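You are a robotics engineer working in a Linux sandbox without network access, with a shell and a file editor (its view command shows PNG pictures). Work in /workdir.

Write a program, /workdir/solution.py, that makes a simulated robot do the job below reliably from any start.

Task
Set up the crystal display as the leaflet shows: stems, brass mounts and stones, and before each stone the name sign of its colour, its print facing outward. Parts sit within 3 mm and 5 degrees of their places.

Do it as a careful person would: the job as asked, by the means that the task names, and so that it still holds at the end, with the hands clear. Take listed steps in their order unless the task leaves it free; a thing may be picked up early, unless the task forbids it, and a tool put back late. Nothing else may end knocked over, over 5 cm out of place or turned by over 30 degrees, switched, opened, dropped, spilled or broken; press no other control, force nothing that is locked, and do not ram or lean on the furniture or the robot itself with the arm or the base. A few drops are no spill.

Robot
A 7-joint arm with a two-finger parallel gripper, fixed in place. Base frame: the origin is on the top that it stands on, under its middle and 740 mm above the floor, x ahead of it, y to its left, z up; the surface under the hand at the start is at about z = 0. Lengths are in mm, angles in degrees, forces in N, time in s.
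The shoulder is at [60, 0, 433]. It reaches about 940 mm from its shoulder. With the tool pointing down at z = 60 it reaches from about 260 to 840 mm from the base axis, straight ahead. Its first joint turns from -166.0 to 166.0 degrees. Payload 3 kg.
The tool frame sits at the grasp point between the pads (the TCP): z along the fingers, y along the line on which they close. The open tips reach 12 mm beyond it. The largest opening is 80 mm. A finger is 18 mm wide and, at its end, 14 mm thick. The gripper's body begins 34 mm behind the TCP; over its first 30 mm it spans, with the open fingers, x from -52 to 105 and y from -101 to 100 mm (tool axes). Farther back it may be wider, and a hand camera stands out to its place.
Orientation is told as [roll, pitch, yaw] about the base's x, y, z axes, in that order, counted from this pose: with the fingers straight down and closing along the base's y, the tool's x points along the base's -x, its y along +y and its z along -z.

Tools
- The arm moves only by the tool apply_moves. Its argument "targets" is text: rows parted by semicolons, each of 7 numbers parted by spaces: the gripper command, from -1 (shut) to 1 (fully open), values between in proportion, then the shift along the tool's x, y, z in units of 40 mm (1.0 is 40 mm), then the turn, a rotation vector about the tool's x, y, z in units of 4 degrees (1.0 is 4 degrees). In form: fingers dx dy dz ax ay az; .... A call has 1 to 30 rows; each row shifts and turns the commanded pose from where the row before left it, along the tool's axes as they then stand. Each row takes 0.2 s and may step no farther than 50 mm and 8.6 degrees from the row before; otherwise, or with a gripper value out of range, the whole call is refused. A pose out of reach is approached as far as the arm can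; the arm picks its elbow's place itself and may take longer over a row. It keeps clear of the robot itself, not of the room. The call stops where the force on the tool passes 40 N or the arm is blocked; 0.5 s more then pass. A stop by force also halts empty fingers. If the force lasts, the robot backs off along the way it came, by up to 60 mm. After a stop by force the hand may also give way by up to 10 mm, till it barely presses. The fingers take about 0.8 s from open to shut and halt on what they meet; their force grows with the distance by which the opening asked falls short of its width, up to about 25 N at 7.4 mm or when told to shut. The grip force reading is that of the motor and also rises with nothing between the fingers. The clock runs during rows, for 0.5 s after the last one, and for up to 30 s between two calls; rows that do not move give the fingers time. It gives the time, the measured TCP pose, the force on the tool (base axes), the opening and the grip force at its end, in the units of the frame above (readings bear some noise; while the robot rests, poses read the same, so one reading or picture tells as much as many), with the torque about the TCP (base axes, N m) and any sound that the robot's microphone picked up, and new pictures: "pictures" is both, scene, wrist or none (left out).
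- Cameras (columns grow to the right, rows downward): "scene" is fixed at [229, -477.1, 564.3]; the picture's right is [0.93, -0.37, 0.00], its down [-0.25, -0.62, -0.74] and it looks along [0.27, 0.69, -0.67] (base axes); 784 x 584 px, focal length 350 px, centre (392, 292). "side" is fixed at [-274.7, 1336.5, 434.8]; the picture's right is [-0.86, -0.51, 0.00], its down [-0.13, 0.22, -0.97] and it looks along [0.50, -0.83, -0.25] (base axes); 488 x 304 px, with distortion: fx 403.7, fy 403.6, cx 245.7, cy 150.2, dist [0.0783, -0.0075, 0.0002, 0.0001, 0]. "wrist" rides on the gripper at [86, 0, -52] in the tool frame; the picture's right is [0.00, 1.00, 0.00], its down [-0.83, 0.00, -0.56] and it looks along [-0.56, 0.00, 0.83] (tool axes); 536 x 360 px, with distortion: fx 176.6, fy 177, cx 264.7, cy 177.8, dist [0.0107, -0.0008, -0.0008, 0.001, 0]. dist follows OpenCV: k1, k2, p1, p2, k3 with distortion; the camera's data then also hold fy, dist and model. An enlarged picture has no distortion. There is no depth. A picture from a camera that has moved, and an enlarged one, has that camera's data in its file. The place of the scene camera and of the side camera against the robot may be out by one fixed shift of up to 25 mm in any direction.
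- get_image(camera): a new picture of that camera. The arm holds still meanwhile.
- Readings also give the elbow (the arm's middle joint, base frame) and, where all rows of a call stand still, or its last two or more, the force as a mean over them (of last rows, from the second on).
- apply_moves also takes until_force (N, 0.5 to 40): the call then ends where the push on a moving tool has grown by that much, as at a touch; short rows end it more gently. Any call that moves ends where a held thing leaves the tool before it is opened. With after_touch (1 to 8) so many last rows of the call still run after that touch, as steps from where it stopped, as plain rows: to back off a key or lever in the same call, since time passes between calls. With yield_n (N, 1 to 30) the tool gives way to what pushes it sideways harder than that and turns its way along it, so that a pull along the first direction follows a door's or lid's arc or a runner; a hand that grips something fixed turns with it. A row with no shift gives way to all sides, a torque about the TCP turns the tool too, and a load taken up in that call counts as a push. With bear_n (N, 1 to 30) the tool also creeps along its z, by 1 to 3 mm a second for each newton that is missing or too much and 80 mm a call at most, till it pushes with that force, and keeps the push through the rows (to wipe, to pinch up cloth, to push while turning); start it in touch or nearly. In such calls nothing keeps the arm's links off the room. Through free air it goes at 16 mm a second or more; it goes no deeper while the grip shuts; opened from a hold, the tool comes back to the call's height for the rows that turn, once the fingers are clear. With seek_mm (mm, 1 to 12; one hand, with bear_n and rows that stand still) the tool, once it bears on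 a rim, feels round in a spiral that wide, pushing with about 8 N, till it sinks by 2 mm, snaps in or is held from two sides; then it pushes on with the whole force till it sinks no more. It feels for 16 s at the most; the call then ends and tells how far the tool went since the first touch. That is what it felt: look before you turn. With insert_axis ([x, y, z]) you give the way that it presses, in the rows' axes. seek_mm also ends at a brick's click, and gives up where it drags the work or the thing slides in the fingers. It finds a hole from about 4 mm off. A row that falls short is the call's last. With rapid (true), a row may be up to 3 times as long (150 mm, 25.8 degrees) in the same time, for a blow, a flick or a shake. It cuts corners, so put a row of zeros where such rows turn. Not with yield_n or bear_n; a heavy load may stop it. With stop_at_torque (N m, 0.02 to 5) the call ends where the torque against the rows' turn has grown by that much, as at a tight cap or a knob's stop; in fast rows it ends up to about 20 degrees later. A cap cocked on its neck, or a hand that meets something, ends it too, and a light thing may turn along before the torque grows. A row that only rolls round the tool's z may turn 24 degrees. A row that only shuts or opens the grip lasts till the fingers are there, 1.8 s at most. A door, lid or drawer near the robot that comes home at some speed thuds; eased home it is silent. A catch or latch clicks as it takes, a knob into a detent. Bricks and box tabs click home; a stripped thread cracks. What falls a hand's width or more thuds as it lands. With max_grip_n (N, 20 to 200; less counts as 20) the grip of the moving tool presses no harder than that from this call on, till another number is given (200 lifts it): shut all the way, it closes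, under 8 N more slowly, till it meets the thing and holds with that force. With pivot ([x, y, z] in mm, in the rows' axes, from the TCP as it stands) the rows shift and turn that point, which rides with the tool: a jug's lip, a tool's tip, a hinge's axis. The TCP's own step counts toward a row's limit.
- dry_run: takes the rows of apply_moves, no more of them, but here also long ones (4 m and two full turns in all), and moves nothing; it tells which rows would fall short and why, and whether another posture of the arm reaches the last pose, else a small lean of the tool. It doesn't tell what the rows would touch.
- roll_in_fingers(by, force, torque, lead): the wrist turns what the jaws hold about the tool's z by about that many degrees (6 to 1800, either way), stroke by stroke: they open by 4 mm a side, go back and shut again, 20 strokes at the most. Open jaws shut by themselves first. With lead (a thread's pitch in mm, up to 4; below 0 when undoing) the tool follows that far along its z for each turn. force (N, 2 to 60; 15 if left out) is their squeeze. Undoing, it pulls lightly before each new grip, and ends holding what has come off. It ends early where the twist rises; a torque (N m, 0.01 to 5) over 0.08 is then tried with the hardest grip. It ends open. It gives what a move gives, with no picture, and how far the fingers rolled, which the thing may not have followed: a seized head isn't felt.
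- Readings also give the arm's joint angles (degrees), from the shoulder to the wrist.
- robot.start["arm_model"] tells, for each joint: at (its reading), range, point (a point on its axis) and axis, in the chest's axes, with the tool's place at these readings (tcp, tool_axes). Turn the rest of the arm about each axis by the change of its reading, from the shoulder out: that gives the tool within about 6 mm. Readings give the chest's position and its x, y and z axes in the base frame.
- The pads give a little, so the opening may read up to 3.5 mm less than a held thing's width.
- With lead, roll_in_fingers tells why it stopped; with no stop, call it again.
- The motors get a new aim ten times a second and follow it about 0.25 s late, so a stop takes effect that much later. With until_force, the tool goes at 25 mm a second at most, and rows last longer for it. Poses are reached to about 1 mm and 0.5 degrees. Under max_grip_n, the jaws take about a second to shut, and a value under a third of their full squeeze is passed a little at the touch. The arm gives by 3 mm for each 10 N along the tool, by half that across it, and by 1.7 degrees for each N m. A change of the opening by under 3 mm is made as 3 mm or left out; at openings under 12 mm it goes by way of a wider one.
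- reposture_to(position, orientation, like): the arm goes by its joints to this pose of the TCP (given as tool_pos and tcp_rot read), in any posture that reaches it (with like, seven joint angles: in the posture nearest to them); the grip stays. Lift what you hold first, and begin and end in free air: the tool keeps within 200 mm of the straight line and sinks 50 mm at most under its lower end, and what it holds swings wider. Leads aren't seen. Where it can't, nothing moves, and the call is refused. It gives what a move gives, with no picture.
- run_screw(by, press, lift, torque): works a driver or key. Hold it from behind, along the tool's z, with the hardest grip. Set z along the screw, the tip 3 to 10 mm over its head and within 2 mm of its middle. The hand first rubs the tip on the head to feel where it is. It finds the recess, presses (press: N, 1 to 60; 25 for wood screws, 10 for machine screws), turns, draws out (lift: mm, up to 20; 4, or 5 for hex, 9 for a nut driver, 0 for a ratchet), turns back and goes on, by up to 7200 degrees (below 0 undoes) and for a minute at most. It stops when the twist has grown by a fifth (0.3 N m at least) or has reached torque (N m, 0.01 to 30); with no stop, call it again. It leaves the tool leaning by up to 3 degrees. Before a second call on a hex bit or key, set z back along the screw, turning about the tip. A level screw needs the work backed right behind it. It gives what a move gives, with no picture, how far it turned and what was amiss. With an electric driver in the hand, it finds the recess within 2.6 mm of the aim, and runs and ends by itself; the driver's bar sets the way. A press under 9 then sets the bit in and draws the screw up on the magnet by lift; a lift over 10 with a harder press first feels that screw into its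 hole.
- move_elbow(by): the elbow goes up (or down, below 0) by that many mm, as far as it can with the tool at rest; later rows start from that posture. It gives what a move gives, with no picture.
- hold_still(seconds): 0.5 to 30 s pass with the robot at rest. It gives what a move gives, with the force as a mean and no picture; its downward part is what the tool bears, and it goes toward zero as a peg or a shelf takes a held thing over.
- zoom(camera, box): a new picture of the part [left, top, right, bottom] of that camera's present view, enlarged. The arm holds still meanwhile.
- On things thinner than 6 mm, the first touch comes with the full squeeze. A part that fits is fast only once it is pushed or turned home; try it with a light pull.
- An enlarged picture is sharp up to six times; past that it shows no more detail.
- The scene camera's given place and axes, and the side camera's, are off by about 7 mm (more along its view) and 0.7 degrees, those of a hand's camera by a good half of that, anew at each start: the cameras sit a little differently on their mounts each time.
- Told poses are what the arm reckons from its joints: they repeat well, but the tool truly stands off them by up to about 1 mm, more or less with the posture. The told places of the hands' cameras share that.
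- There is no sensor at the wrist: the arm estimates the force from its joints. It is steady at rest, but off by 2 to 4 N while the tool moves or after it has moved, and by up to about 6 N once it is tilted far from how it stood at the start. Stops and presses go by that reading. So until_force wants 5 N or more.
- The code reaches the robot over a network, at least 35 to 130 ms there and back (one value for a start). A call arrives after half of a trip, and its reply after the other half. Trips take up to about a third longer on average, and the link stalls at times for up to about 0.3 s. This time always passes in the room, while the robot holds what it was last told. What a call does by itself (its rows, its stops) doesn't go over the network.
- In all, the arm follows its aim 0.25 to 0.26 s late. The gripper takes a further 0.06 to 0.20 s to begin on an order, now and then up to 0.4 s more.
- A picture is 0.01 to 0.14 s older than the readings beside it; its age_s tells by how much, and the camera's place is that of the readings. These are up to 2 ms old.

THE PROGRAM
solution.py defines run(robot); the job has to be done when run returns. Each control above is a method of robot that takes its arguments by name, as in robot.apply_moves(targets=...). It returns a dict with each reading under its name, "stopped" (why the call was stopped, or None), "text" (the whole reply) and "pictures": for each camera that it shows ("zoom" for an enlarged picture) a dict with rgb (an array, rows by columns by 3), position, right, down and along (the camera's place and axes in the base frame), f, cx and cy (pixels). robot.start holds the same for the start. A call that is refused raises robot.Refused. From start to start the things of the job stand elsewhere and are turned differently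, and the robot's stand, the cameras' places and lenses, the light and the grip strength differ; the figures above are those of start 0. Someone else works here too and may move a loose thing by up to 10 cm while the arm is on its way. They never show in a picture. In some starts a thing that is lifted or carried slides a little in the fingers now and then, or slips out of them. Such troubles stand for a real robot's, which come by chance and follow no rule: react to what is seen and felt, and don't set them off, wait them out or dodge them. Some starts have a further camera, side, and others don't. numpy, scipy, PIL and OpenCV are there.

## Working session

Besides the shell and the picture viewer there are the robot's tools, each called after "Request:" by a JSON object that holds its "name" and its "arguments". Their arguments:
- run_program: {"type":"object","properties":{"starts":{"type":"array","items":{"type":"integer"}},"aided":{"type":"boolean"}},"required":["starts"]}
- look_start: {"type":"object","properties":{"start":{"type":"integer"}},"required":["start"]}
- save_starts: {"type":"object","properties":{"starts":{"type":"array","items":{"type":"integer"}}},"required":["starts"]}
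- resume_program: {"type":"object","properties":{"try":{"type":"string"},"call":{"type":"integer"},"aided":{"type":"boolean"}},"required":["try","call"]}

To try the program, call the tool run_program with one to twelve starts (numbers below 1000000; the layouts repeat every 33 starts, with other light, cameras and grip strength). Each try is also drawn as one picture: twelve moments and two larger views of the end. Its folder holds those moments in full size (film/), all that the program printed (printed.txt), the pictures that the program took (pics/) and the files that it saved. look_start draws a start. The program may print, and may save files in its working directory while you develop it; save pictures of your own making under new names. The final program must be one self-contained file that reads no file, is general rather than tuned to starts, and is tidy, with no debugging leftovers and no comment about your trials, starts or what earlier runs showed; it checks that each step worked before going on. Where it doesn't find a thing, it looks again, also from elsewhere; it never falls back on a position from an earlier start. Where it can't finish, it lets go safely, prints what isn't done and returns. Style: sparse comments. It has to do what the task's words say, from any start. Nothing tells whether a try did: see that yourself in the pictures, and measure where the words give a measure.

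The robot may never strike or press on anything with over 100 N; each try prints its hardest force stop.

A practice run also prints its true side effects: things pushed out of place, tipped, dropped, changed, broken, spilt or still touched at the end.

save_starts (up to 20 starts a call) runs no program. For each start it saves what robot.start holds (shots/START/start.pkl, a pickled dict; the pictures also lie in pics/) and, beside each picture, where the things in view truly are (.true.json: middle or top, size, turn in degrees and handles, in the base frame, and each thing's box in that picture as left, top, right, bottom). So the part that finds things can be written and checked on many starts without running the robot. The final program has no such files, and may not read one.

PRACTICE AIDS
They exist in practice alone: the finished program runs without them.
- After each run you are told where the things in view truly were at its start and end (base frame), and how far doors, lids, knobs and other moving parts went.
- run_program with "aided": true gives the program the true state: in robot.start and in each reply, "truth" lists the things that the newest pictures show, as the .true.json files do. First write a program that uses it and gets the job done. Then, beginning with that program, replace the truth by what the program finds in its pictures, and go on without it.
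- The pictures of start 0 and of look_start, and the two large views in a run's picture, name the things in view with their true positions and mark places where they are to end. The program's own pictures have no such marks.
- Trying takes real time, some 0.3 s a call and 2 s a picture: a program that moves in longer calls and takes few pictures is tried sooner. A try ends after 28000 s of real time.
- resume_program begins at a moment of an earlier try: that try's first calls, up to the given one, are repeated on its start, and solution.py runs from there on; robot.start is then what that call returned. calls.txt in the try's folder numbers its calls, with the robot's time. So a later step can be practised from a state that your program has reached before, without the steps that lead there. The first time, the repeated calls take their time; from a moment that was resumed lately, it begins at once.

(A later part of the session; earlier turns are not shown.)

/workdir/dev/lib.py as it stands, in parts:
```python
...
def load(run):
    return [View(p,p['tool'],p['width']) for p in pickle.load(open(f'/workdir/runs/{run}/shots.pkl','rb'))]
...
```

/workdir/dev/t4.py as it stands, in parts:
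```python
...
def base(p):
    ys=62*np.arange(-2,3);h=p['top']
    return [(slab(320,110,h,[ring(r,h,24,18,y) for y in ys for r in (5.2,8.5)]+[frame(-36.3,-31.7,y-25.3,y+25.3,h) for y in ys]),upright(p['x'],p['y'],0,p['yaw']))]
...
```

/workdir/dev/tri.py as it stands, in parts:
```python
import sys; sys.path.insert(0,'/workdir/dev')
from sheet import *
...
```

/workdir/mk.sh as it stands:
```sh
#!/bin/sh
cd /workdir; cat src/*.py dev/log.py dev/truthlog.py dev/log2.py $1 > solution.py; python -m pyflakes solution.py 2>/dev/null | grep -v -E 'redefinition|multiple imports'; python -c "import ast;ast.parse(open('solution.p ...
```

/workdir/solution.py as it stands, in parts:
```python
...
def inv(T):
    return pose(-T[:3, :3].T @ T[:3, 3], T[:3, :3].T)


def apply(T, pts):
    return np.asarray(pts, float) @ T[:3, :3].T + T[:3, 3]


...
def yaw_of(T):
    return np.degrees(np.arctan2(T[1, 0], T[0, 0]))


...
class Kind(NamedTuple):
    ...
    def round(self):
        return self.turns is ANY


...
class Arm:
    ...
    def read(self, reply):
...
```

```bash
cd /workdir; cat src/90_run.py; cat dev/log.py dev/truthlog.py dev/log2.py dev/rep.sh
```

```text
# ---------------------------------------------------------------- the job

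class Place:
    """A seat of the display, with the part that belongs into it."""

    def __init__(self, kind, colour, seat, below=None):
        self.kind, self.colour, self.seat, self.below = kind, colour, seat, below
        self.part = None


def places_of(design):
    """Signs, stems, mounts and stones; within each step the order leaves the hand most room."""
    signs = [Place(SIGN, colour, pose((SLOT_X, y, BASE_TOP - SIGN.depth))) for (colour, _), y in zip(design, PLACES)]
    stems = [Place(STEMS[n], None, pose((HOLE_X, y, BASE_TOP - STEMS[n].depth))) for (_, n), y in zip(design, PLACES)]
    mounts = [Place(MOUNT, None, pose((0, 0, p.kind.shape.height - MOUNT.depth)), p) for p in stems]
    stones = [Place(STONES[c], c, pose((0, 0, MOUNT.shape.height - STONES[c].depth)), p)
              for (c, _), p in zip(design, mounts)]
    rising = np.argsort([n for _, n in design], kind='stable')
    return ([signs[k] for k in (2, 0, 4, 1, 3)] + [stems[k] for k in rising[::-1]]
            + [mounts[k] for k in rising] + [stones[k] for k in rising])


class Builder(Handler):
    """Builds the display, clearing the way and mending mishaps as it goes."""

    places = ()

    def holder(self, place):
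        return place.below.part if place.below else self.scene.base

    def spare(self, kind, colour):
        used = [p.part for p in self.places]
        return [p for p in self.scene.parts if p.kind is kind and p.colour == colour and p not in used]

    def clearings(self, part):
        """Two roomy spots on the mat within easy reach."""
        pts = mat_grid(self.scene.table, 0, 25.0, 70).reshape(-1, 3)
        room, spots = roominess(self.scene, part, pts), []
        for k in np.argsort(0.04 * np.linalg.norm(pts - part.middle, axis=1) - room)[:300]:
            if len(spots) < 2 and room[k] > 45 and all(np.linalg.norm(pts[k] - s) > 120 for s in spots):
                spots.append(pts[k])
        return spots

    def parking(self, part):
        """Holders and seats where a part can be stood up in between, the roomiest first."""
        scene = self.scene
        rack, seats = {'sign': (scene.sign_rack, SIGN_SEATS), 'stem': (scene.stem_rack, STEM_SEATS)}.get(
            part.kind.name, (None, None))
        if not rack:
            return [(None, upright(*s, yaw)) for s in self.clearings(part) for yaw in (0, 25)]
        others = [b for p in scene.parts for b in p.blocks]
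        seats = [s for s in seats if min(b.distance(apply(rack.T @ s, 28 * Z)) for b in others) > 12]
        seats.sort(key=lambda s: abs(np.linalg.norm((rack.T @ s)[:2, 3]) - 480))
        return [(rack, s @ upright(0, 0, 0, t)) for s in seats for t in (0, 180)[:1 + (rack is scene.sign_rack)]]

    def bedding(self, part, leans):
        """Poses a little over the clearings in which a part can be let go to lie there."""
        beds = []
        for R, spot, yaw in itertools.product(leans, self.clearings(part), self.rng.permutation(every(45))):
            T = upright(*spot, yaw) @ pose(R=R) @ pose(-part.shape.middle)
            beds.append((None, shifted(T, (14 - apply(T, part.shape.points)[:, 2].min()) * Z)))
        return beds

    def move(self, part, plan, holder, seat):
        self.take(part, plan)
        self.vacate(part)
        self.put(holder, seat)
        return True

    def vacate(self, part):
        for place in self.places:
            if place.part and place.part.rests_on(part):
                place.part = None

    def park(self, part, options, onward=None):
        """Sets a part down at the first option that it can be taken to and where the onward test holds."""
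        for holder, seat in options:
            plan = self.plan(part, holder, seat)
            with self.scene.supposing({part: (holder, seat)}):
                good = plan and (not onward or onward())
            if good:
                return self.move(part, plan, holder, seat)
        return False

    def rescue(self, part, onward):
        """Stands up a part that has fallen, or else brings it to where that is easier."""
        beds = self.bedding(part, [part.T[:3, :3] if lean_of(part.T) < 125 else turn(Y, 95)])
        return (self.park(part, self.parking(part), onward) or self.park(part, self.parking(part))
                or self.park(part, beds[:8], onward) or self.park(part, beds)
                or (not part.holder and self.push(part)))

    def dig_out(self, part, onward=None):
        """Parks a part, or else the nearest one that may be in the way."""
        parts = self.scene.parts
        near = [p for p in parts if p is not part and np.linalg.norm(p.middle - part.middle) < 140
                and (not p.holder or part.fallen) and not any(q.holder is p for q in parts)]
        near.sort(key=lambda p: np.linalg.norm(p.middle - part.middle) + 100 * bool(p.holder))
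        return (self.park(part, self.parking(part), onward) or any(self.park(p, self.parking(p)) for p in near)
                or (not part.holder and self.push(part, far=True)))

    def make_room(self):
        """Moves those loose parts beforehand that signs and stems would shut in."""
        scene = self.scene
        for part in [p for p in scene.parts if not p.holder and scene.base.blocks[0].distance(p.middle) < 110]:
            for _ in range(3):
                with scene.supposing(self.furnished()):
                    spots = self.parking(part)[:2]
                    free = any(plan and plan.cost < 7.5 for plan in (self.plan(part, *s) for s in spots))
                if free or part not in scene.parts or not self.attempt(self.dig_out, part):
                    break

    def furnished(self):
        """Signs and stems as they will stand in the base."""
        moves = {}
        for place in self.places:
            spare = [p for p in self.spare(place.kind, place.colour) if p not in moves]
            if spare and not place.below and not place.part:
                moves[spare[0]] = self.scene.base, place.seat
        return moves

    def shift_for(self, holder, works):
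        """A sign to pull at and a small shift of its holder after which the test holds."""
        scene = self.scene
        handles = sorted((p for p in scene.parts if p.holder is holder and p.kind is SIGN),
                         key=lambda p: np.linalg.norm(p.local[:2, 3]))
        others = [b for t in scene.things + scene.parts if t.root is not holder for b in t.blocks] + STAND[1:2]
        rim = balls_of(holder.shape, holder.T)
        away = unit((holder.middle - SHOULDER) * [1, 1, 0])
        for length, heading in itertools.product((30, 44), (0, 30, -30, 60, -60, 90, -90, 120, -120, 150, -150, 180)):
            shift = length * turn(Z, heading) @ away
            if hand_gaps([pose(shift * part) for part in (0.5, 1)], rim, others).min() > 5:
                with scene.supposing({holder: shifted(holder.T, shift)}):
                    good = works()
                handle = good and next((h for h in handles if self.plan_drag(h, shift)), None)
                if handle:
                    return handle, shift
        return None, None

    def reach_sign(self, part, place):
        """Makes way for a sign that can't go straight into its slot."""
        scene = self.scene

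        def direct():
            return self.plan(part, scene.base, place.seat)

        if self.park(part, self.parking(part), direct):
            return True
        for holder in (scene.sign_rack, scene.base):
            if not holder.origin:
                handle, shift = self.shift_for(holder, direct)
                if handle:
                    holder.origin = [holder.T]
                    self.drag(handle, shift)
                    return True
        return self.dig_out(part, direct)

    def restore_base(self):
        base = self.scene.base
        for _ in range(3):
            shift = (base.origin[0] - base.T)[:3, 3] * [1, 1, 0]
            handles = sorted((p for p in self.scene.parts if p.holder is base and p.kind is SIGN),
                             key=lambda p: abs(p.local[1, 3]))
            handle = next((h for h in handles if np.linalg.norm(shift) > 1 and self.plan_drag(h, shift)), None)
            if handle:
                self.drag(handle, shift + 0.5 * unit(shift))

    def fill(self, place):
        """One move toward filling a place; tells whether any could be made."""
        holder, part = self.holder(place), self.part
        if not part:
            return self.fetch(place, holder)
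        if part.kind is not place.kind or part.colour != place.colour or part.trials > 1:
            return self.set_down()
        self.put(holder, place.seat)
        place.part = part
        return True

    def fetch(self, place, holder):
        """Takes up a part for a place, a fallen one first, or else makes way for that."""
        def direct():
            return self.plan(part, holder, place.seat)

        parts = self.spare(place.kind, place.colour)
        if not parts:
            return self.search(place.kind, place.colour)
        parts.sort(key=lambda p: (p.holder is not holder, not p.fallen, p.root is self.scene.base,
                                  np.linalg.norm(p.middle - holder.middle)))
        for part in parts:
            plan = direct()
            if plan:
                self.take(part, plan)
                return True
            if part.fallen and self.rescue(part, direct):
                return True
        for part in parts:
            if self.reach_sign(part, place) if part.kind is SIGN and not part.fallen else self.dig_out(part, direct):
                return True
        return False

    def set_down(self):
        """Frees the hand: stands the part up somewhere or, failing that, lays it on the mat."""
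        part = self.part
        part.T = self.arm.T @ self.held
        leans = [turn(Y, tilt) @ DOWN @ self.held[:3, :3] for tilt in (0, -25, 25, -45, 45)]
        leans.sort(key=lambda R: abs(lean_of(R) - 90))
        for holder, seat in self.parking(part) * (part.trials < 3) + self.bedding(part, leans):
            if self.target(part, holder, seat).visit(self.grip, self.held, self.arm.q):
                self.put(holder, seat)
                return True
        return False

    def attempt(self, action, *args):
        """Runs a step; after a mishap it corrects the scene and tells that another try is worth it."""
        going = True
        try:
            going = action(*args)
        except Trouble as trouble:
            print('Trouble:', trouble)
            if isinstance(trouble, Mishap):
                self.vacate(trouble.part)
            if isinstance(trouble, Missing):
                self.forget(trouble.part)
        self.recover()
        return going

    def complete(self, places):
        """Fills the places of one step, coming back to those that did not work at first."""
        for _ in range(3):
            for place in places:
                for _ in range(12):
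                    if place.part or not self.holder(place) or not self.attempt(self.fill, place):
                        break

    def build(self):
        self.places = places_of(self.take_stock())
        signs, *steps = [self.places[k:k + len(PLACES)] for k in range(0, len(self.places), len(PLACES))]
        self.make_room()
        signs.sort(key=self.urgency)
        for again in range(3):
            self.complete(signs)
            if self.scene.base.origin and not again:
                self.attempt(self.restore_base)
            for places in steps:
                self.complete(places)
            self.attempt(self.inspect)
            if all(place.part for place in self.places):
                return

    def urgency(self, place):
        """Signs go first if they are shut in or are best gripped by their ends; the middle one leads."""
        plans = [self.plan(p, self.scene.base, place.seat) for p in self.spare(SIGN, place.colour)]
        if not any(plans):
            return 1
        return 2 * (plans[0].grip.width < 20 and place.seat[1, 3] != 0)

    def inspect(self):
        """Checks every sign and the top of every column."""
        tops = [p.part for p in self.places if p.part and not any(q.below is p and q.part for q in self.places)]
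        base = self.scene.base
        for y in (-90, 0, 90):
            near = [p for p in tops if abs((inv(base.T) @ p.T)[1, 3] - y) < 50]
            if near:
                view = self.see(np.concatenate([p.points for p in near] + [apply(base.T, ring(70, 0, 8, 0, y))]), 260,
                                facing(-base.T[:3, 0], base.T[:3, 0]))
                self.check_seat(base, view)
                for part in near:
                    self.attempt(self.confirm, part, view)

    def finish(self):
        if self.part:
            self.attempt(self.set_down)
        self.arm.slide(shifted(self.arm.T, max(0, 320 - self.arm.T[2, 3]) * Z), until_force=10)
        for place in self.places:
            if not place.part:
                print('Not done:', Thing(place.kind.shape, place.seat, place.kind, place.colour))


def run(robot):
    builder = Builder(robot)
    try:
        builder.build()
    except Trouble as trouble:
        print('Not done:', trouble)
    builder.finish()


import pickle,time,traceback,sys
np.set_printoptions(suppress=True,precision=2,linewidth=160)
_look=Arm.look;SHOTS=[];IDENTS=[];FITS=[];T0=time.time()
def look(self,around=None,border=1.15):
    v=_look(self,around,border);v.n=len(SHOTS);d=v.__dict__.copy();del d['smooth'];d['rgb']=cv2.imencode('.png',v.rgb)[1] if v.n<0 else v.rgb;SHOTS.append(('',d));return v
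Arm.look=look
SHAPES={id(BASE):'BASE',id(STEM_RACK):'STEM_RACK',id(SIGN_RACK):'SIGN_RACK',id(LEAFLET):'LEAFLET',id(SIGN.shape):'SIGN.shape',id(MOUNT.shape):'MOUNT.shape'}
SHAPES.update({id(k.shape):'STEMS[%d].shape'%n for n,k in STEMS.items()});SHAPES.update({id(k.shape):'STONES["%s"].shape'%n for n,k in STONES.items()})
_fit=fit
def fit(shape,T,views,ways,spread,blocks=(),trust=None,lengthwise=False):
    f=_fit(shape,T,views,ways,spread,blocks,trust,lengthwise);who=sys._getframe(1).f_code.co_name
    if who in('refit','refined'): who=sys._getframe(2).f_code.co_name
    if who[0]!='<' and who not in('explain','count_stems','find_block','pose_of'):
        v=views[-1];name=SHAPES.get(id(shape),'?')
        FITS.append((v.n,who,name,T,f.T,np.array(ways),spread,trust,list(map(tuple,blocks)),v.T))
        A=v.tool[:3,:3].T if 'hold' in who else np.eye(3)
        print('   fit#%d %s %s score %.2f seen %.2f d'%(v.n,who,name[:14],f.score,f.seen),A@(apply(f.T,shape.middle)-apply(T,shape.middle)),A@rotvec(f.T[:3,:3]@T[:3,:3].T))
    return f
_slide=Arm.slide
def slide(self,goal,step=20.0,rest=0,**o):
    a=self.T;r=_slide(self,goal,step,rest,**o)
    print('   slide',goal[:3,3]-a[:3,3],o or '','miss',self.T[:3,3]-goal[:3,3],'F',self.force.round(1),'w %.1f'%self.opening,self.stopped or '',self.reply.get('sound') or '')
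    return r
Arm.slide=slide
_hop=Arm.hop
def hop(self,q):
    if not hasattr(self.robot,'_rp'):
        rp=self.robot._rp=self.robot.reposture_to
        def wrapped(**k):
            try: return rp(**k)
            except Exception as e: print('   REFUSED',e,self.q.round(),np.round(k['like']),np.round(k['position']),np.round(k['orientation']));raise
        self.robot.reposture_to=wrapped
    r=_hop(self,q)
    if not r or abs(self.q-q).max()>10: print('   hop',r,(self.q-q).round(),self.stopped)
    return r
Arm.hop=hop
def dump(S):
    sc=S.scene
    pickle.dump((SHOTS,S.arm.error,dict(table=sc.table,mat=sc.mat,things=[t.T for t in sc.things],parts=[(p.kind.name,p.shape.height,p.colour,p.T) for p in sc.parts]),FITS,IDENTS),open('shots.pkl','wb'))
    print('END real %.0f clock %.0f'%(time.time()-T0,S.arm.reply['clock']));print('\n'*3000)
_ex=Scene.explain
def explain(self,blob,views,*a):
    s,t=_ex(self,blob,views,*a)
    if len(views)==1 and t: print('   blob#%d'%blob.view.n,blob.colour,'%.2f'%s,t,t.T[:3,3].round(1),round(yaw_of(t.T)),'tilt %d'%angle(t.T[:3,2],Z))
    return s,t
Scene.explain=explain
_pm=Surveyor.print_misses
def pm(self,sign,view):
    r=_pm(self,sign,view);print('   print#%d'%view.n,None if r is None else r.round());return r
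Surveyor.print_misses=pm

KNOWN={};LAST=[]
def true_of(kind,colour,p):
    c=[t for t in LAST if kind.name in t['name'] and (colour or '') in t['name']]
    return min(c,key=lambda t:np.linalg.norm(t['centre']-p)) if c else None
def versus(kind,colour,T):
    m=apply(T,kind.shape.middle);t=true_of(kind,colour,m)
    return 'err %s lean %.0f/%d'%((m-t['centre']).round(1),lean_of(T),t['tilt']) if t else 'lean %.0f/?'%lean_of(T)
def watch(robot):
    def note(r):
        if r.get('truth'): LAST[:]=r['truth']
        for t in r.get('truth') or []:
            c=np.array(t['centre']);L=KNOWN.setdefault(t['name'],[])
            if not L or min(np.linalg.norm(c-p) for p in L)>3:
                if L: print('      truth',t['name'],c,'yaw',t['yaw'],'tilt',t['tilt'])
                L.append(c)
    note(robot.start)
    for name in ('zoom','get_image','apply_moves','reposture_to'):
        def mk(f,name):
            def g(**k):
                r=f(**k);note(r)
                if 'heard' in r['text'] or 'sound' in r['text'] or 'microph' in r['text']: print('      SOUND',{k:v for k,v in r.items() if 'sound' in k or 'hear' in k})
                return r
            return g
        setattr(robot,name,mk(getattr(robot,name),name))

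def _wrap(cls,name,before=None,after=None):
    f=getattr(cls,name)
    def g(self,*a,**k):
        if before: before(self,*a)
        r=f(self,*a,**k)
        if after: after(self,r,*a)
        return r
    setattr(cls,name,g)
clock=lambda s:'t=%.0f'%s.arm.reply['clock']
_wrap(Handler,'grasp',lambda s,p,plan:print('TAKE',p,p.T[:3,3].round(),'cost %.1f'%plan.cost,tuple(plan.grip),'tilt %d/%d'%(angle(plan.take.at[:3,2],-Z),angle(plan.leave.at[:3,2],-Z)),'lean %d'%lean_of(p.T),clock(s)))
_wrap(Handler,'put',lambda s,h,seat:print('PUT',s.part,((h.T@seat) if h else seat)[:3,3].round(1),'on',(h if h.kind else 'block') if h else 'mat',clock(s)))
_wrap(Handler,'feel_in',None,lambda s,r,mouth,home,n:print('FEEL',s.part,r,(s.arm.T-mouth)[:3,3],'toolx',mouth[:2,0].round(1),'pecks',PECKS[0]))
_wrap(Handler,'check_hold',None,lambda s,r,v:print('SLID' if r else 'HOLD','#%d'%v.n,s.part,s.held[:3,3].round(1),versus(s.part.kind,s.part.colour,s.part.T)))
_wrap(Handler,'sits',None,lambda s,r,p,v:print('SITS' if r else 'NOTSITS',p,(p.T-p.home)[:3,3]+(p.T-p.home)[:3,:3]@p.shape.middle,'lean %.1f'%lean_of(p.T)))
_wrap(Handler,'drag',lambda s,h,d:print('DRAG',h,d,h.holder.T[:3,3],yaw_of(h.holder.T)),lambda s,r,h,d:print('DRAGGED',h.holder.T[:3,3],yaw_of(h.holder.T)))
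_wrap(Surveyor,'notice',None,lambda s,r,v:r and print('NOTICE #%d'%v.n,s.scene.parts[-1],s.scene.parts[-1].T[:3,3].round()))
_wrap(Surveyor,'search',lambda s,k,c:print('SEARCH',k.name,c,'#%d'%len(SHOTS),clock(s)),lambda s,r,k,c:print('SEARCHED',r,'#%d'%len(SHOTS)))
_wrap(Surveyor,'read_sign',None,lambda s,r,p,v:print('READ',p,'unread' if p.unread else 'read','lean %.0f'%lean_of(p.T),'front',-p.T[:3,0].round(1)))
_wrap(Handler,'push',None,lambda s,r,p,*a:print('PUSH',p,r,p.middle.round()))
_wrap(Builder,'rescue',lambda s,p,o:print('RESCUE',p,'real %.0f'%(time.time()-T0)))
_wrap(Builder,'dig_out',lambda s,p,*o:print('DIG',p,'real %.0f'%(time.time()-T0)))
def snap(sc): return dict(table=sc.table,mat=sc.mat,things=[t.T for t in sc.things],parts=[(p.kind.name,p.shape.height,p.colour,p.T) for p in sc.parts])
def ident(sc,r,kind,spot,bd):
    m=apply(r[2],kind.shape.middle);colour=next((c for c,k in STONES.items() if k is kind),None)
    print('IDENT #%d'%bd[0].view.n,kind.name,colour or '','score %.2f ov %.2f'%r[:2],m.round(),versus(kind,colour,r[2]))
    IDENTS.append(([b.view.n for b in bd],spot,(kind.name,kind.shape.height,colour),snap(sc),r,true_of(kind,colour,m)))
_wrap(Scene,'pose_of',None,ident)
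_wrap(Surveyor,'forget',lambda s,p:print('FORGET',p,p.T[:3,3].round(),clock(s)))
_wrap(Surveyor,'take_stock',None,lambda s,r:print('STOCK',r,'base',s.scene.base.T[:3,3],yaw_of(s.scene.base.T),[(str(p),p.T[:2,3].round().tolist()) for p in s.scene.parts if not p.holder],clock(s)))
PECKS=[0];BUILDER=[];_nt=next_try
def next_try(tried,spread):
    PECKS[0]=len(tried)+1;return _nt(tried,spread)
def run(robot):
    watch(robot);B=Builder(robot);BUILDER[:]=[B]
    try:
        try: B.build()
        except Trouble as t: print('Not done:',t)
        B.finish();print('BASE',B.scene.base.T[:3,3],yaw_of(B.scene.base.T))
    except Exception: print(traceback.format_exc())
    dump(B)
#!/bin/sh
# rep.sh RUN : short report
for d in /workdir/runs/$1*; do echo "== ${d##*/}"; grep -E '^(FEEL|NOTSITS|Trouble|Not done|SLID|NOTICE|END|Trace|DRAG|TESTDROP|IDENT|SEARCHED F|READ|PUSH|RESCUE|DIG|PUT .* on mat|TAKE.* lean ([3-9][0-9]|1[0-9][0-9]) )|Error|REFUSED' $d/printed.txt | grep -v 'is not where it was' | sed -E 's/  +/ /g; s/\([^ ]*, .*\) tilt/tilt/; s/ t=[0-9]+//' | cut -c1-${2:-120} | awk '/^FEEL/{printf "%s%s ", $NF, ($0~/False/)?"x":""; next} {if($0!=last)print; last=$0}' | head -${3:-14}; done
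```

```bash
cd /workdir; cat src/40_fit.py src/45_layout.py src/47_scene.py src/48_leaflet.py
```

```text
# ---------------------------------------------------------------- fitting shapes to edges

FREE = np.eye(6)


class Edges:
    """The visible edges of a shape in one view."""

    def __init__(self, shape, T, view, blocks=()):
        eye = apply(inv(T), view.eye)
        spacing = max(shape.radius / 40, 4 * np.linalg.norm(eye - shape.middle) / view.focal[0])
        own, way, weight = shape.outline(eye, spacing)
        pts = apply(T, own)
        keep = view.sees(pts, blocks) & (pts[:, 2] > -5)
        self.view, self.own, self.weight, pts = view, own[keep], weight[keep], pts[keep]
        self.whole = weight.sum()
        self.uv = view.project(pts)
        self.along = unit(view.project(apply(T, self.own + 0.05 * way[keep])) - self.uv)
        self.normal = self.along[:, ::-1] * [1, -1]
        slope = np.stack([((view.project(pts + 0.05 * T[:3, k]) - self.uv) * self.normal).sum(1) / 0.05
                          for k in range(3)], 1)
        self.jacobian = np.c_[slope, np.radians(np.cross(self.own, slope))]

    def contrast(self, step, count):
        """Edge strength across each edge point, at steps from -count to count."""
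        across = np.arange(-count - 1, count + 2)[:, None] * step * self.normal[:, None] + self.uv[:, None]
        colour = sum(self.view.sample(across + t * self.along[:, None]) for t in (-1.5, 0, 1.5)) / 3
        level = ndimage.uniform_filter1d(np.linalg.norm(colour, axis=-1), 11, mode='nearest')
        return np.linalg.norm(colour[:, 2:] - colour[:, :-2], axis=-1) / (level[:, 1:-1] + 40)

    def offsets(self, reach):
        """Offset in pixels to the best edge within reach, and its strength from 0 to 1."""
        count = int(np.ceil(reach)) + 1
        g = self.contrast(1.0, count)
        mid = g[:, 1:-1]
        peaks = np.where((mid >= g[:, :-2]) & (mid > g[:, 2:]), strength(mid), 0)
        k = (peaks * np.exp(-0.5 * (np.arange(1 - count, count) / reach) ** 2)).argmax(1)
        i = np.arange(len(g))
        a, b, c = g[i, k], g[i, k + 1], g[i, k + 2]
        return k + 1 - count + np.clip(0.5 * (a - c) / np.minimum(a - 2 * b + c, -1e-6), -0.5, 0.5), peaks[i, k]


def strength(contrast):
    return contrast ** 2 / (contrast ** 2 + 0.07 ** 2)


class Fit(NamedTuple):
    T: np.ndarray
    score: float
    seen: float
    length: float = 0.0


def edges_in(shape, T, views, blocks, lengthwise):
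    edges = [e for e in (Edges(shape, T, v, blocks) for v in views) if len(e.uv) > 3]
    for e in edges if lengthwise else ():
        telling = abs(e.jacobian[:, 2]) + 0.01
        e.weight = e.weight * (0.5 + 0.5 * telling / np.average(telling, weights=e.weight))
    return edges


def search(edges, ways, spread, rng):
    """The step within the spread that lays the most edge points on edges."""
    tables, slopes = [], []
    for e in edges:
        J = e.jacobian @ ways.T
        step = max(1.0, np.linalg.norm(J * spread, axis=1).max() * 1.3 / 24)
        table = ndimage.gaussian_filter1d(strength(e.contrast(step, 24)), 0.7)
        tables.append((table - 0.5 * table.mean(1, keepdims=True)) * e.weight[:, None])
        slopes.append(J / step)
    every = max(1, sum(map(len, tables)) // 350)
    table, J = np.concatenate(tables)[::every], np.concatenate(slopes)[::every]
    table = table / np.concatenate([e.weight for e in edges])[::every].sum()
    steps = np.r_[np.zeros((1, len(spread))), rng.uniform(-1, 1, (400 * len(spread), len(spread)))]
    for k in range(5):
        at = np.clip(np.rint(steps * spread @ J.T).astype(int) + 24, 0, 48)
        score = table[np.arange(len(table)), at].sum(1) - 0.02 * (steps ** 2).mean(1)
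        best = steps[np.argsort(-score)[:max(3, 24 >> k)]]
        near = np.repeat(best, 360 // len(best), 0)
        steps = np.r_[best, np.clip(near + rng.normal(0, 0.2 * 0.55 ** k, near.shape), -1.1, 1.1)]
    return best[0] * spread


def fit(shape, T, views, ways, spread, blocks=(), trust=None, lengthwise=False):
    """Moves a shape along the given twists, by up to about the spread, onto the edges in the views.

    With lengthwise, the few edges that tell where it is along its own axis count as much as the rest."""
    ways, spread = np.array(ways, float), np.array(spread, float)
    stiff = 1 / np.array(spread if trust is None else trust, float) ** 2
    rng, total = np.random.default_rng(0), np.zeros(len(spread))
    for scale in (1, 0.3, 0.1):
        edges = edges_in(shape, T, views, blocks, lengthwise)
        if not edges or max(abs(e.jacobian @ ways.T * spread * scale).max() for e in edges) < 2.5:
            break
        step = search(edges, ways, spread * scale, rng)
        T, total = T @ twist(step @ ways), total + step
    for reach in (3.0, 2.0, 1.5, 1.5):
        edges = edges_in(shape, T, views, blocks, lengthwise)
        if not edges:
            return Fit(T, 0.0, 0.0)
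        J = np.concatenate([e.jacobian for e in edges]) @ ways.T
        weight = np.concatenate([e.weight for e in edges])
        off, sure = np.concatenate([e.offsets(reach) for e in edges], 1)
        step = np.zeros(len(spread))
        for _ in range(3):
            w = weight / weight.mean() * sure / (1 + ((off - J @ step) / (0.4 * reach)) ** 2) / 4
            step = np.linalg.solve(J.T * w @ J + np.diag(stiff), J.T * w @ off - stiff * total)
        T, total = T @ twist(step @ ways), total + step
    score = weight @ (sure * np.exp(-0.5 * ((off - J @ step) / 1.2) ** 2)) / weight.sum()
    return Fit(T, score, weight.sum() / np.mean([e.whole for e in edges]), weight.sum())


def calibrate(views, poses, error, blocks):
    """The camera's error on its mount and the base's pose, from views in which the base was fitted."""
    terms = []
    for view, T in zip(views, poses):
        e = Edges(BASE, T, view, blocks)
        off, sure = e.offsets(1.5)
        terms.append((e, e.uv + off[:, None] * e.normal, np.sqrt(sure * e.weight / e.weight.mean())))
    start = upright(*poses[0][:2, 3], 0, yaw_of(poses[0]))

    def residuals(v):
        out = [v[:3] / 6, v[3:6] / 0.8, v[9:] / 0.4]
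        for (e, uv, w), slack in zip(terms, v[9:].reshape(-1, 3)):
            pts = apply(start @ upright(*v[6:8], 0, v[8]), e.own) + slack
            miss = ((e.view.mount(twist(v[:6])).project(pts) - uv) * e.normal).sum(1)
            out.append(0.4 * w * np.arctan(miss))
        return np.concatenate(out)

    v = np.r_[error[:3, 3], rotvec(error[:3, :3]), np.zeros(3), np.ravel([T[:3, 3] - start[:3, 3] for T in poses])]
    v = optimize.least_squares(residuals, v, method='lm', max_nfev=3000).x
    return twist(v[:6]), start @ upright(*v[6:8], 0, v[8])


# ---------------------------------------------------------------- the layout of the table

LEVEL = FREE[[0, 1, 5]]


def level_grid(T, x_range, y_range, z, cell):
    x, y = np.meshgrid(np.arange(*x_range, cell), np.arange(*y_range, cell), indexing='ij')
    return apply(T, np.stack([x, y, np.full(x.shape, float(z))], -1))


def mat_grid(table, z, cell, border=0.0):
    return level_grid(table, *[(border - h, h - border) for h in MAT_HALF], z, cell)


def mosaic(views, pts, blocks):
    """Colours of a grid of points, mostly from the steepest view, and which of them were seen."""
    total, weight = np.zeros(pts.shape), np.zeros(pts.shape[:2])
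    for view in views:
        w = view.sees(pts, blocks) * unit(view.eye - pts)[..., 2] ** 20
        total += w[..., None] * view.colours(pts)
        weight += w
    return total / np.maximum(weight, 1e-30)[..., None], weight > 0


def mat_colour(rgb):
    """The colour of the dark, grey mat among some pixels."""
    rgb = rgb.reshape(-1, 3)
    dark = rgb[rgb.max(1) <= np.percentile(rgb.max(1), 45)]
    spread = np.ptp(dark, axis=1) / (dark.max(1) + 10)
    return np.median(dark[spread <= np.percentile(spread, 60)], 0)


def stands_out(rgb, mat):
    """0 on the mat, 1 where a pixel is brighter or more coloured than it."""
    level = np.log((rgb + 8) / (mat + 8))
    return np.clip(np.maximum((level.max(-1) - 0.6) / 0.35, (np.ptp(level, axis=-1) - 0.18) / 0.2), 0, 1)


def matches(image, pts, allowed, pattern, size, yaws, count):
    """Level poses at which a pattern, a function of x and y, best matches a grid's values."""
    step = pts[1, 0] - pts[0, 0]
    cell = np.linalg.norm(step)
    x, y = np.meshgrid(*[np.arange(-int(size / cell), int(size / cell) + 1) * cell] * 2, indexing='ij')
    scores = []
    for c, s in zip(np.cos(np.radians(yaws)), np.sin(np.radians(yaws))):
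        kernel = np.float32(pattern(c * x + s * y, c * y - s * x))
        scores.append(cv2.filter2D(np.float32(image), -1, kernel, borderType=cv2.BORDER_CONSTANT))
    top, which = np.where(allowed, np.max(scores, 0), -9), np.argmax(scores, 0)
    found = []
    for _ in range(count):
        i = np.unravel_index(top.argmax(), top.shape)
        found.append(upright(*pts[i][:2], 0, np.degrees(np.arctan2(step[1], step[0])) + yaws[which[i]]))
        top[np.linalg.norm(pts - pts[i], axis=-1) < 30] = -9
    return found


def rectangle(half, depth):
    def pattern(x, y):
        out = np.maximum(abs(x) - half[0], abs(y) - half[1])
        inner, border = (out < -2) & (out > -depth), (out > 4) & (out < 18)
        return inner / inner.sum() - border / border.sum()
    return pattern


def find_table(views):
    """The fit of the mat (x toward the wall) and its colour."""
    pts = level_grid(np.eye(4), (-450, 1200), (-1100, 1100), 0, 7.0)
    rgb, seen = mosaic(views, pts, [b.grown(12) for b in STAND])
    near = np.linalg.norm(pts[..., :2] - SHOULDER[:2], axis=-1)
    mat = mat_colour(rgb[seen & (near < 480)])
    image = seen * (0.5 - stands_out(rgb, mat))
    T, = matches(image, pts, near < 650, rectangle(MAT_HALF, 90), 720, np.arange(-90, 90, 1.5), 1)
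    if T[:3, 0] @ T[:3, 3] < 0:
        T = T @ upright(0, 0, 0, 180)
    return fit(MAT, T, views, LEVEL, (9, 9, 1), STAND), mat


def find_leaflet(views, table, mat):
    """The leaflet's fit, from the bright stretch of its lower edge."""
    def pattern(deep, aside):
        aside = abs(aside) - SHEET_WIDTH / 2
        inner = (deep > 2) & (deep < 150) & (aside < -0.3 * deep)
        border = (deep < -2) & (deep > -30) & (aside < 0)
        ends = (abs(deep) < 20) & (aside > 8) & (aside < 40)
        return inner / inner.sum() - 0.6 * border / border.sum() - 0.3 * ends / ends.sum()

    pts = mat_grid(table, 0, 4.0)
    rgb, seen = mosaic(views, pts, STAND)
    level = np.log((rgb + 8) / (mat + 8))
    paper = seen * np.clip((level.min(-1) - 0.4) / 0.3, 0, 1) * np.clip((0.55 - np.ptp(level, axis=-1)) / 0.2, 0, 1)
    return max((fit(LEAFLET, T, views, LEVEL, (15, 25, 4), STAND)
                for T in matches(paper, pts, seen, pattern, 280, np.arange(-21, 22, 3), 2)), key=lambda f: f.score)


def find_block(shape, views, table, mat, blocks):
    """The fit of a wooden block that stands on the mat, clear of other blocks."""
    half = shape.blocks[0].half
    pts = mat_grid(table, shape.height, 4.0, 20)
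    rgb, seen = mosaic(views, pts, [b.grown(3) for b in blocks])
    image = seen * (stands_out(rgb, mat) - 0.3)
    allowed = np.min([b.distance(pts * [1, 1, 0] + 10 * Z) for b in blocks], 0) > half[:2].min() - 5
    allowed = ndimage.binary_erosion(allowed, iterations=2)
    guesses = matches(image, pts, allowed, rectangle(half, 22), np.hypot(*half[:2]) + 24, np.arange(-90, 90, 3), 4)
    fits = [fit(shape, T @ upright(0, 0, 0, t), views, LEVEL, (16, 16, 4), blocks)
            for T in guesses for t in (0, 180)[:1 + (shape is BASE)]]
    return max(fits, key=lambda f: f.score * min(1, f.seen))


# ---------------------------------------------------------------- what stands where

class Thing:
    """A shape at a pose, which is counted from its holder if it sits in one."""

    def __init__(self, shape, T, kind=None, colour=None, holder=None):
        self.shape, self.kind, self.colour = shape, kind, colour
        self.holder, self.local, self.seat = holder, T, T if holder else None
        self.origin, self.trials, self.unread = [], 0, False

    @property
    def root(self):
        return self.holder.root if self.holder else self

    @property
    def home(self):
        """The pose if it and all under it sit true in their seats."""
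        return self.holder.home @ self.seat if self.holder else self.local

    @property
    def fallen(self):
        return lean_of(self.T) > 30 or (not self.holder and (self.T[2, 3] > 5 or self.kind.name in ('sign', 'stem')))

    def rests_on(self, other):
        return self is other or bool(self.holder and self.holder.rests_on(other))

    @property
    def T(self):
        return self.holder.T @ self.local if self.holder else self.local

    @T.setter
    def T(self, T):
        self.local = inv(self.holder.T) @ T if self.holder else T

    @property
    def blocks(self):
        return [b.moved(self.T) for b in self.shape.blocks]

    @property
    def points(self):
        return apply(self.T, self.shape.points)

    @property
    def middle(self):
        return apply(self.T, self.shape.middle)

    def __str__(self):
        size = '%d mm ' % self.shape.height if self.kind.name == 'stem' else ''
        return size + (self.colour + ' ' if self.colour else '') + self.kind.name


def hue_and_chroma(rgb, grey):
    level = np.float32((rgb + 6) / (grey + 6))
    hue = cv2.cvtColor(level.reshape(-1, 1, 3), cv2.COLOR_RGB2HSV)[:, 0, 0].reshape(level.shape[:-1])
    return hue, np.ptp(np.log(level), axis=-1)


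def hue_misses(hue):
    return abs(wrap(np.asarray(hue)[..., None] - np.array(list(HUES.values()))))


def silhouette(shape, T, view, corner=(0, 0), size=None):
    mask = np.zeros((view.size if size is None else size)[::-1], np.uint8)
    for body in shape.bodies:
        uv = np.int32(8 * (view.project(apply(T, body)) - corner))
        cv2.fillConvexPoly(mask, cv2.convexHull(uv), 1, shift=3)
    return mask > 0


def ways_in(axes, T, picks):
    """Twists of a thing at T that shift it along, or turn it about, the axes of another frame."""
    rel = inv(axes) @ T
    R, p = rel[:3, :3], rel[:3, 3]
    ways = np.block([[R, np.zeros((3, 3))], [np.radians(np.cross(np.eye(3), p)) @ R, R]])
    return ways[picks]


def level_ways(shape, T):
    return ways_in(pose(apply(T, shape.middle)), T, [0, 1, 5])


def may_be(kind, colour, seen):
    """Whether a part can show that colour; brass counts as yellow."""
    return seen == colour or (seen == 'yellow' and kind.name != 'stone')


class Blob(NamedTuple):
    view: View
    mask: np.ndarray
    filled: np.ndarray
    free: np.ndarray
    colour: str
    uv: np.ndarray
    spot: np.ndarray
    grain: float

    def overlap(self, shape, T):
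        reach = int(95 / self.grain)
        low = np.maximum(self.uv.astype(int) - reach, 0)
        high = np.minimum(self.uv.astype(int) + reach, self.view.size)
        cut = np.s_[low[1]:high[1], low[0]:high[0]]
        drawn = silhouette(shape, T, self.view, low, high - low) & self.free[cut]
        hits = (drawn & self.mask[cut]).sum() * 0.4 + (drawn & self.filled[cut]).sum() * 0.6
        return hits / max((drawn | self.mask[cut]).sum(), 1)


class Backdrop:
    """What a view should show of the mat and the wooden blocks, and where it shows something else."""

    def __init__(self, scene, view):
        self.view = view
        u, v = np.meshgrid(*[np.arange(0, n, 2) + 0.5 for n in view.size])
        ground = view.on_level(np.c_[u.ravel(), v.ravel()], 0)
        face, depth = np.where(scene.on_mat(ground, 3), 0, -1), np.ones(len(ground))
        wooden, clear = scene.things[1:], np.ones(len(ground), bool)
        for k, block in enumerate(scene.tops()):
            at = block.entry(view.eye, ground)
            hit = at < depth
            pts = apply(inv(block.T), view.eye + at[hit, None] * (ground[hit] - view.eye))
            face[hit], depth[hit] = 1 + 3 * k + (abs(pts) - block.half).argmax(1), at[hit]
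            clear &= ~block.grown(3.5).hides(view.eye, ground)
        holes = [box(loop.min(0) - 2, loop.max(0) + 2).moved(t.T) for t in wooden for loop in t.shape.loops]
        others = scene.blocks(*wooden) + [b.moved(view.tool) for b in hand_blocks(view.opening)]
        for block in holes + [b.grown(3.5) for b in others]:
            i = np.nonzero(face >= 0)[0]
            face[i[block.entry(view.eye, ground[i]) < depth[i]]] = -1
        self.face, self.depth, clear = (
            a.reshape(u.shape).repeat(2, 0).repeat(2, 1)[:view.size[1], :view.size[0]]
            for a in (face, np.float32(depth * np.linalg.norm(ground - view.eye, axis=1)), clear))
        self.bare = clear & (self.face == 0)
        self.grey = mat_colour(view.smooth[self.bare]) if self.bare.sum() > 400 else scene.mat
        self.grain = np.median(self.depth) / view.focal[0]
        self.odd = self.oddness(scene.mat)
        self.patches = cv2.connectedComponents(np.uint8(ndimage.binary_opening(self.odd, np.ones((3, 3)))))[1]
        proof = np.where(self.odd, 1, np.where(self.face == 0, -1, -0.4)) * (self.face >= 0)
        self.proof = cv2.GaussianBlur(np.float32(proof), (0, 0), max(1.0, 1.5 / self.grain))

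    def oddness(self, mat):
        rgb, odd = self.view.smooth, self.face >= 0
        slack = np.ones((2 * int(2.5 / self.grain + 1.5) + 1,) * 2, np.uint8)
        for k in np.unique(self.face[odd]):
            near = cv2.dilate(np.uint8(self.face == k), slack) > 0
            for usual in [np.median(rgb[self.face == k], 0)] if k else [self.grey, mat]:
                d = np.log((rgb[near] + 6) / (usual + 6))
                if k:
                    warm, green = d[:, 0] - d[:, 2], d[:, 1] - (d[:, 0] + d[:, 2]) / 2
                    odd[near] &= (warm > 0.3) | (warm < -0.6) | (abs(green) > 0.12) | (d.min(1) > 0.3)
                else:
                    odd[near] &= (np.ptp(d, axis=1) > 0.33 - 0.3 * np.minimum(d.max(1), 0)) | (d.min(1) > 0.83)
        return odd

    def backs(self, pts):
        """From -1 to 1, how far the view bears out that something is at each point."""
        uv = self.view.project(pts)
        open_to_view = np.linalg.norm(pts - self.view.eye, axis=-1) < self.view.sample(uv, self.depth) + 3
        return self.view.sample(uv, self.proof) * (open_to_view & self.view.inside(uv))

    def overlap(self, shape, T):
        drawn = silhouette(shape, T, self.view) & (self.face >= 0)
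        patch = np.isin(self.patches, np.unique(self.patches[drawn])) & (self.patches > 0)
        return (drawn & patch).sum(), (drawn | patch).sum()

    def blobs(self, on_wood=False):
        """Patches of one colour that no known thing accounts for, the largest first."""
        view, names = self.view, list(HUES)
        free = self.face >= 0 if on_wood else self.bare
        hue, chroma = hue_and_chroma(view.smooth, self.grey)
        which = np.where(chroma > 0.2, hue_misses(hue).argmin(-1), names.index('yellow'))
        filled = ndimage.binary_fill_holes(free & self.odd)
        found = []
        for k, colour in enumerate(names):
            mask = ndimage.binary_opening(filled & (which == k), np.ones((2, 2)))
            count, labels, stats, middles = cv2.connectedComponentsWithStats(np.uint8(ndimage.binary_fill_holes(mask)))
            for i in np.nonzero(stats[1:, cv2.CC_STAT_AREA] > 12)[0] + 1:
                ray = view.rays(middles[i])[0]
                far = np.median(self.depth[labels == i]) - 12 / max(-ray[2], 0.3)
                grain = far / view.focal[0]
                if stats[i, cv2.CC_STAT_AREA] * grain ** 2 > (130 if on_wood else 260):
                    found.append(Blob(view, labels == i, filled, free, colour, middles[i], view.eye + far * ray, grain))
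        return sorted(found, key=lambda b: -b.mask.sum() * b.grain ** 2)


def laid_down(shape, R):
    """Turns that are each carried on by the least amount that brings a face of the shape to the bottom."""
    faces = shape.faces @ R.as_matrix().transpose(0, 2, 1)
    lowest = faces[np.arange(len(faces)), faces[:, :, 2].argmin(1)]
    return Rotation.from_rotvec(unit(np.cross(lowest, -Z)) * np.arccos(np.clip(-lowest[:, 2:], -1, 1))) * R


def trace(scene, shape, spot, backdrops, resting, count=240):
    """Unlike poses, the best first, at which a shape near a spot covers what the backdrops don't account for.

    If it is resting, it lies on one of its faces on the top under it."""
    rng, skin = np.random.default_rng(0), shape.skin(56) - shape.middle
    probes = np.concatenate([skin * (1 + by / np.maximum(abs(skin), 3)) for by in (-2, 3)])
    weights = np.repeat([1, -0.5], len(skin)) / len(skin)
    blocks = [b for b in scene.blocks() + scene.room if b.distance(spot) < shape.radius + 40]

    def worth(R, p):
        axes = R.as_matrix().transpose(0, 2, 1)
        if resting:
            p[:, 2] = scene.top_under(p) - (skin @ axes)[:, :, 2].min(1)
        gap = np.min([b.distance(skin[:24] @ axes + p[:, None]).min(1) for b in blocks], 0)
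        proof = np.mean([b.backs(probes @ axes + p[:, None]) @ weights for b in backdrops], 0)
        return proof - 0.02 * np.minimum(abs(gap), 8)

    R = laid_down(shape, Rotation.random(count, rng))
    p = spot + rng.normal(0, 0.4 * shape.radius, (count, 3)) * [1, 1, 0.3]
    best = worth(R, p)
    for k, size in enumerate(np.geomspace(1.5, 0.1, 80 if resting else 160)):
        steps = rng.normal(0, size, (count, 6)) * ([1, 1, 0, 0, 0, 1] if resting else rng.integers(0, 2, (count, 6)))
        other, elsewhere = Rotation.from_rotvec(steps[:, 3:] * 11 / shape.radius) * R, p + 7 * steps[:, :3]
        new = worth(other, elsewhere)
        R[new > best], p[new > best], best = other[new > best], elsewhere[new > best], np.maximum(new, best)
        if k % 20 == 19:
            order = np.argsort(-best)[np.arange(count) % (count * 3 // 4)]
            R, p, best = R[order], p[order], best[order]
    poses = []
    for i in np.argsort(-best):
        T = pose(p[i], R[i].as_matrix()) @ pose(-shape.middle)
        pts = apply(T, skin + shape.middle)
        if all(angle(T[:3, 2], U[:3, 2]) > 20 or tree.query(pts)[0].max() > 9 for U, tree in poses):
            poses.append((T, KDTree(pts)))
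        if len(poses) == 12:
            break
    return sorted((T for T, _ in poses), key=lambda T: -overlap_of(shape, T, backdrops))[:3]


def overlap_of(shape, T, backdrops):
    both, either = np.sum([b.overlap(shape, T) for b in backdrops], 0)
    return both / max(either, 1)


class Scene:
    """The table with its fixed things and the parts found so far."""

    def __init__(self, views):
        table, self.mat = find_table(views)
        self.table = table.T
        self.things, self.parts = [Thing(LEAFLET, find_leaflet(views, self.table, self.mat).T)], []
        for shape in (BASE, STEM_RACK, SIGN_RACK):
            self.things.append(Thing(shape, find_block(shape, views, self.table, self.mat, self.blocks()).T))
        self.leaflet, self.base, self.stem_rack, self.sign_rack = self.things
        self.room = [under(0), box((MAT_HALF[0] + 12, -2000, 0), (2000, 2000, 2000)).moved(self.table)]

    @property
    def low(self):
        """The hand travels over this, as a part whose place is not known may even stand on a rack."""
        return under(max([68] + [kind.shape.height + STEM_RACK.height for kind, _ in self.missing()]))

    def missing(self):
        """The parts whose place is not known, as kind and colour."""
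        wanted = list(INVENTORY)
        for part in self.parts:
            if (part.kind, part.colour) in wanted:
                wanted.remove((part.kind, part.colour))
        return wanted

    def tops(self):
        return [t.blocks[0] for t in self.things[1:]] + [LEAFLET_FOOT.moved(self.leaflet.T)]

    def top_under(self, pts):
        return np.max([(b.T[2, 3] + b.half[2]) * (b.distance(pts * [1, 1, 0] + b.T[2, 3] * Z) < 0)
                       for b in self.tops()], 0)

    def blocks(self, *without):
        return STAND + [b for t in self.things + self.parts if t not in without for b in t.blocks]

    @contextlib.contextmanager
    def supposing(self, moves):
        """Puts things, for a while, at other poses or into other holders and seats."""
        before = {thing: (thing.holder, thing.local) for thing in moves}
        for thing, where in moves.items():
            thing.holder, thing.local = where if isinstance(where, tuple) else (None, where)
        try:
            yield
        finally:
            for thing, where in before.items():
                thing.holder, thing.local = where

    def on_mat(self, pts, border=0.0):
        return (abs(apply(inv(self.table), pts)[..., :2]) < MAT_HALF - border).all(-1)

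    def mat_in(self, view):
        pts = mat_grid(self.table, 0, 12.0, 10).reshape(-1, 3)
        pts = pts[view.sees(pts, self.blocks())]
        return mat_colour(view.colours(pts)) if len(pts) > 30 else self.mat

    def explain(self, blob, views):
        """The mount or stone, upright on the mat, that fits a blob best, with the score of that fit."""
        best = 0.0, None
        for kind, colour in LOOSE:
            if may_be(kind, colour, blob.colour):
                shape = kind.shape
                x, y, _ = blob.view.on_level(blob.uv, shape.middle[2])[0]
                T = max((upright(x, y, 0, yaw) for yaw in np.arange(0, 360 / len(kind.turns), 15)),
                        key=lambda T: blob.overlap(shape, T))
                middle = apply(T, shape.middle)
                near = sorted(views, key=lambda v: np.linalg.norm(v.eye - middle) / v.focal[0])
                near = [v for v in near if v.sees(middle[None], self.blocks())[0]][:3] or [blob.view]
                found = fit(shape, T, near, level_ways(shape, T), (12, 12, 12), self.blocks())
                thing = Thing(shape, found.T, kind, colour)
                best = max(best, (found.score * blob.overlap(shape, found.T), thing), key=lambda b: b[0])
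        return best

    def pose_of(self, kind, spot, backdrops):
        """How a part near a spot lies: the edges' score, the outline's overlap and the pose."""
        shape, views, blocks = kind.shape, [b.view for b in backdrops], self.blocks()

        def refined(T, spread):
            ways = ways_in(pose(apply(T, shape.middle), T[:3, :3]), T, range(6))
            found = fit(shape, T, views, ways, spread, blocks, lengthwise=True)
            return found.score * min(1, found.seen / 0.8), overlap_of(shape, found.T, backdrops), found.T

        def merit(guess):
            return guess[0] * (0.5 + guess[1])

        wide = (4, 4, 5, 10, 10, 10 if kind is SIGN else 180 / len(kind.turns))
        guesses = [refined(T, wide) for flat in (True, False) for T in trace(self, shape, spot, backdrops, flat)]
        T = max(guesses, key=merit)[2]
        guesses += [refined(T @ shape.over(axis), wide) for axis in (X, Y, Z)]
        score, overlap, T = refined(max(guesses, key=merit)[2], (2, 2, 2, 4, 4, 4))
        return score, overlap, self.settled(kind, T)

    def settled(self, kind, T):
        """The pose laid flat on the top under it, if it nearly is so; a round part gets its y level."""
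        shape, middle = kind.shape, apply(T, kind.shape.middle)
        R = laid_down(shape, Rotation.from_matrix(T[None, :3, :3])).as_matrix()[0]
        flat = pose(middle, R) @ pose(-shape.middle)
        flat = shifted(flat, (self.top_under(middle) - apply(flat, shape.points)[:, 2].min()) * Z)
        if np.linalg.norm(apply(flat - T, shape.points), axis=1).max() < 3:
            T = flat
        return T @ upright(0, 0, 0, np.degrees(np.arctan2(T[2, 1], T[2, 0])) * kind.round)


# ---------------------------------------------------------------- reading the leaflet

def read_design(view, T):
    """Colour and stem length for each place, from the leaflet's view from above and its finished display."""
    pts = level_grid(T @ SHEET, (4, SHEET_HEIGHT / 2 - 12), (6 - SHEET_WIDTH / 2, SHEET_WIDTH / 2 - 6), 0, 0.5)
    pts = pts[::-1, ::-1]
    rgb = view.colours(pts)
    paper = cv2.blur(cv2.dilate(cv2.blur(rgb, (9, 9)), np.ones((121, 61))), (61, 61))
    hue, chroma = hue_and_chroma(rgb, paper)
    ink = view.sees(pts) & ((chroma > 0.25) | (rgb.sum(-1) < 0.6 * paper.sum(-1)))
    ink = ndimage.binary_opening(ndimage.binary_fill_holes(ndimage.binary_opening(ink, np.ones((4, 4)))))
    count, labels, stats, _ = cv2.connectedComponentsWithStats(np.uint8(ink))
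    large = 1 + np.argsort(-stats[1:, cv2.CC_STAT_AREA])[:2]
    if count < 3:
        return None
    figure, plan = sorted(large, key=lambda i: stats[i, 4] / stats[i, 2:4].prod())
    left, top, width, height, _ = stats[plan]
    if abs(width / height - 320 / 110) > 0.4:
        return None
    row = int(top + height * (0.5 - HOLE_X / 110))
    spots = [np.s_[row - 5:row + 6, u - 5:u + 6] for u in np.int32(left + width * (0.5 - PLACES / 320))]
    misses = np.array([np.median(hue_misses(hue[s].ravel()), 0) for s in spots])
    places, picks = optimize.linear_sum_assignment(misses)
    colours = [list(HUES)[k] for k in picks]

    mask = (labels == figure)[:, stats[figure, 0]:stats[figure, 0] + stats[figure, 2]]
    upper, lower = len(mask) - mask.argmax(0), mask[::-1].argmax(0)
    peaks = signal.find_peaks(upper, prominence=15, distance=25)[0]
    if len(peaks) != len(PLACES) or misses[places, picks].max() > 35:
        return None
    front = np.arange(len(lower) // 10, len(lower) * 8 // 10)
    rise = upper[peaks] - np.polyval(np.polyfit(front, lower[front], 1), peaks)
    stones = np.array([STONES[c].shape.height for c in colours])
    match, lengths = max((np.corrcoef(rise, stones + n)[0, 1], n) for n in itertools.permutations(STEM_LENGTHS))
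    return list(zip(colours, lengths)) if match > 0.97 else None
```

```bash
cd /workdir; ls runs/023_start33; tail -c 1500 runs/023_start33/*.json 2>/dev/null | head -50; du -sh runs; df -h /workdir | tail -1
```

```text
calls.txt
film.png
printed.txt
solution.py
525M	runs
/dev/vda        252G  2.1G   80G   3% /
```

```bash
cd /workdir; python - <<'E'
import sys
sys.path.insert(0,'/workdir/dev')
s=open('dev/log2.py').read()
s=s.replace("""def run(robot):""","""def evaluate(B):
    B.arm.robot.get_image(camera='scene');bad=[];Bi=inv(B.scene.base.T);goals=[]
    for p in B.places:
        T=p.seat;q=p
        while q.below: q=q.below;T=q.seat@T
        goals.append((p.kind.name,p.colour,apply(T,p.kind.shape.middle)))
    worst=0
    for t in LAST:
        c=apply(Bi,t['centre']);g=[c-m for k,col,m in goals if k in t['name'] and (col or '') in t['name']]
        if g:
            d=min(g,key=np.linalg.norm);worst=max(worst,np.linalg.norm(d))
            if np.linalg.norm(d)>2.2 or t['tilt']>3: bad.append((t['name'],d.round(1).tolist(),t['tilt']))
    print('EVAL',len(LAST),'worst %.1f'%worst,bad or 'OK')
def run(robot):""").replace("yaw_of(B.scene.base.T))\n    except","yaw_of(B.scene.base.T));evaluate(B)\n    except")
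open('dev/log2.py','w').write(s)
s=open('dev/rep.sh').read().replace("(FEEL|","(EVAL|FEEL|")
open('dev/rep.sh','w').write(s)
E
./mk.sh; tail -12 solution.py; python -c "
import json;print([ (t['name']) for t in json.load(open('shots/0/pics/000_scene.true.json'))])" 2>/dev/null || ls shots/0 shots/0/pics
```

```text
        if g:
            d=min(g,key=np.linalg.norm);worst=max(worst,np.linalg.norm(d))
            if np.linalg.norm(d)>2.2 or t['tilt']>3: bad.append((t['name'],d.round(1).tolist(),t['tilt']))
    print('EVAL',len(LAST),'worst %.1f'%worst,bad or 'OK')
def run(robot):
    watch(robot);B=Builder(robot);BUILDER[:]=[B]
    try:
        try: B.build()
        except Trouble as t: print('Not done:',t)
        B.finish();print('BASE',B.scene.base.T[:3,3],yaw_of(B.scene.base.T));evaluate(B)
    except Exception: print(traceback.format_exc())
    dump(B)
shots/0:
pics
start.pkl

shots/0/pics:
000_scene.json
000_scene.png
000_scene.true.json
000_side.json
000_side.png
000_side.true.json
000_wrist.json
000_wrist.png
000_wrist.true.json
```

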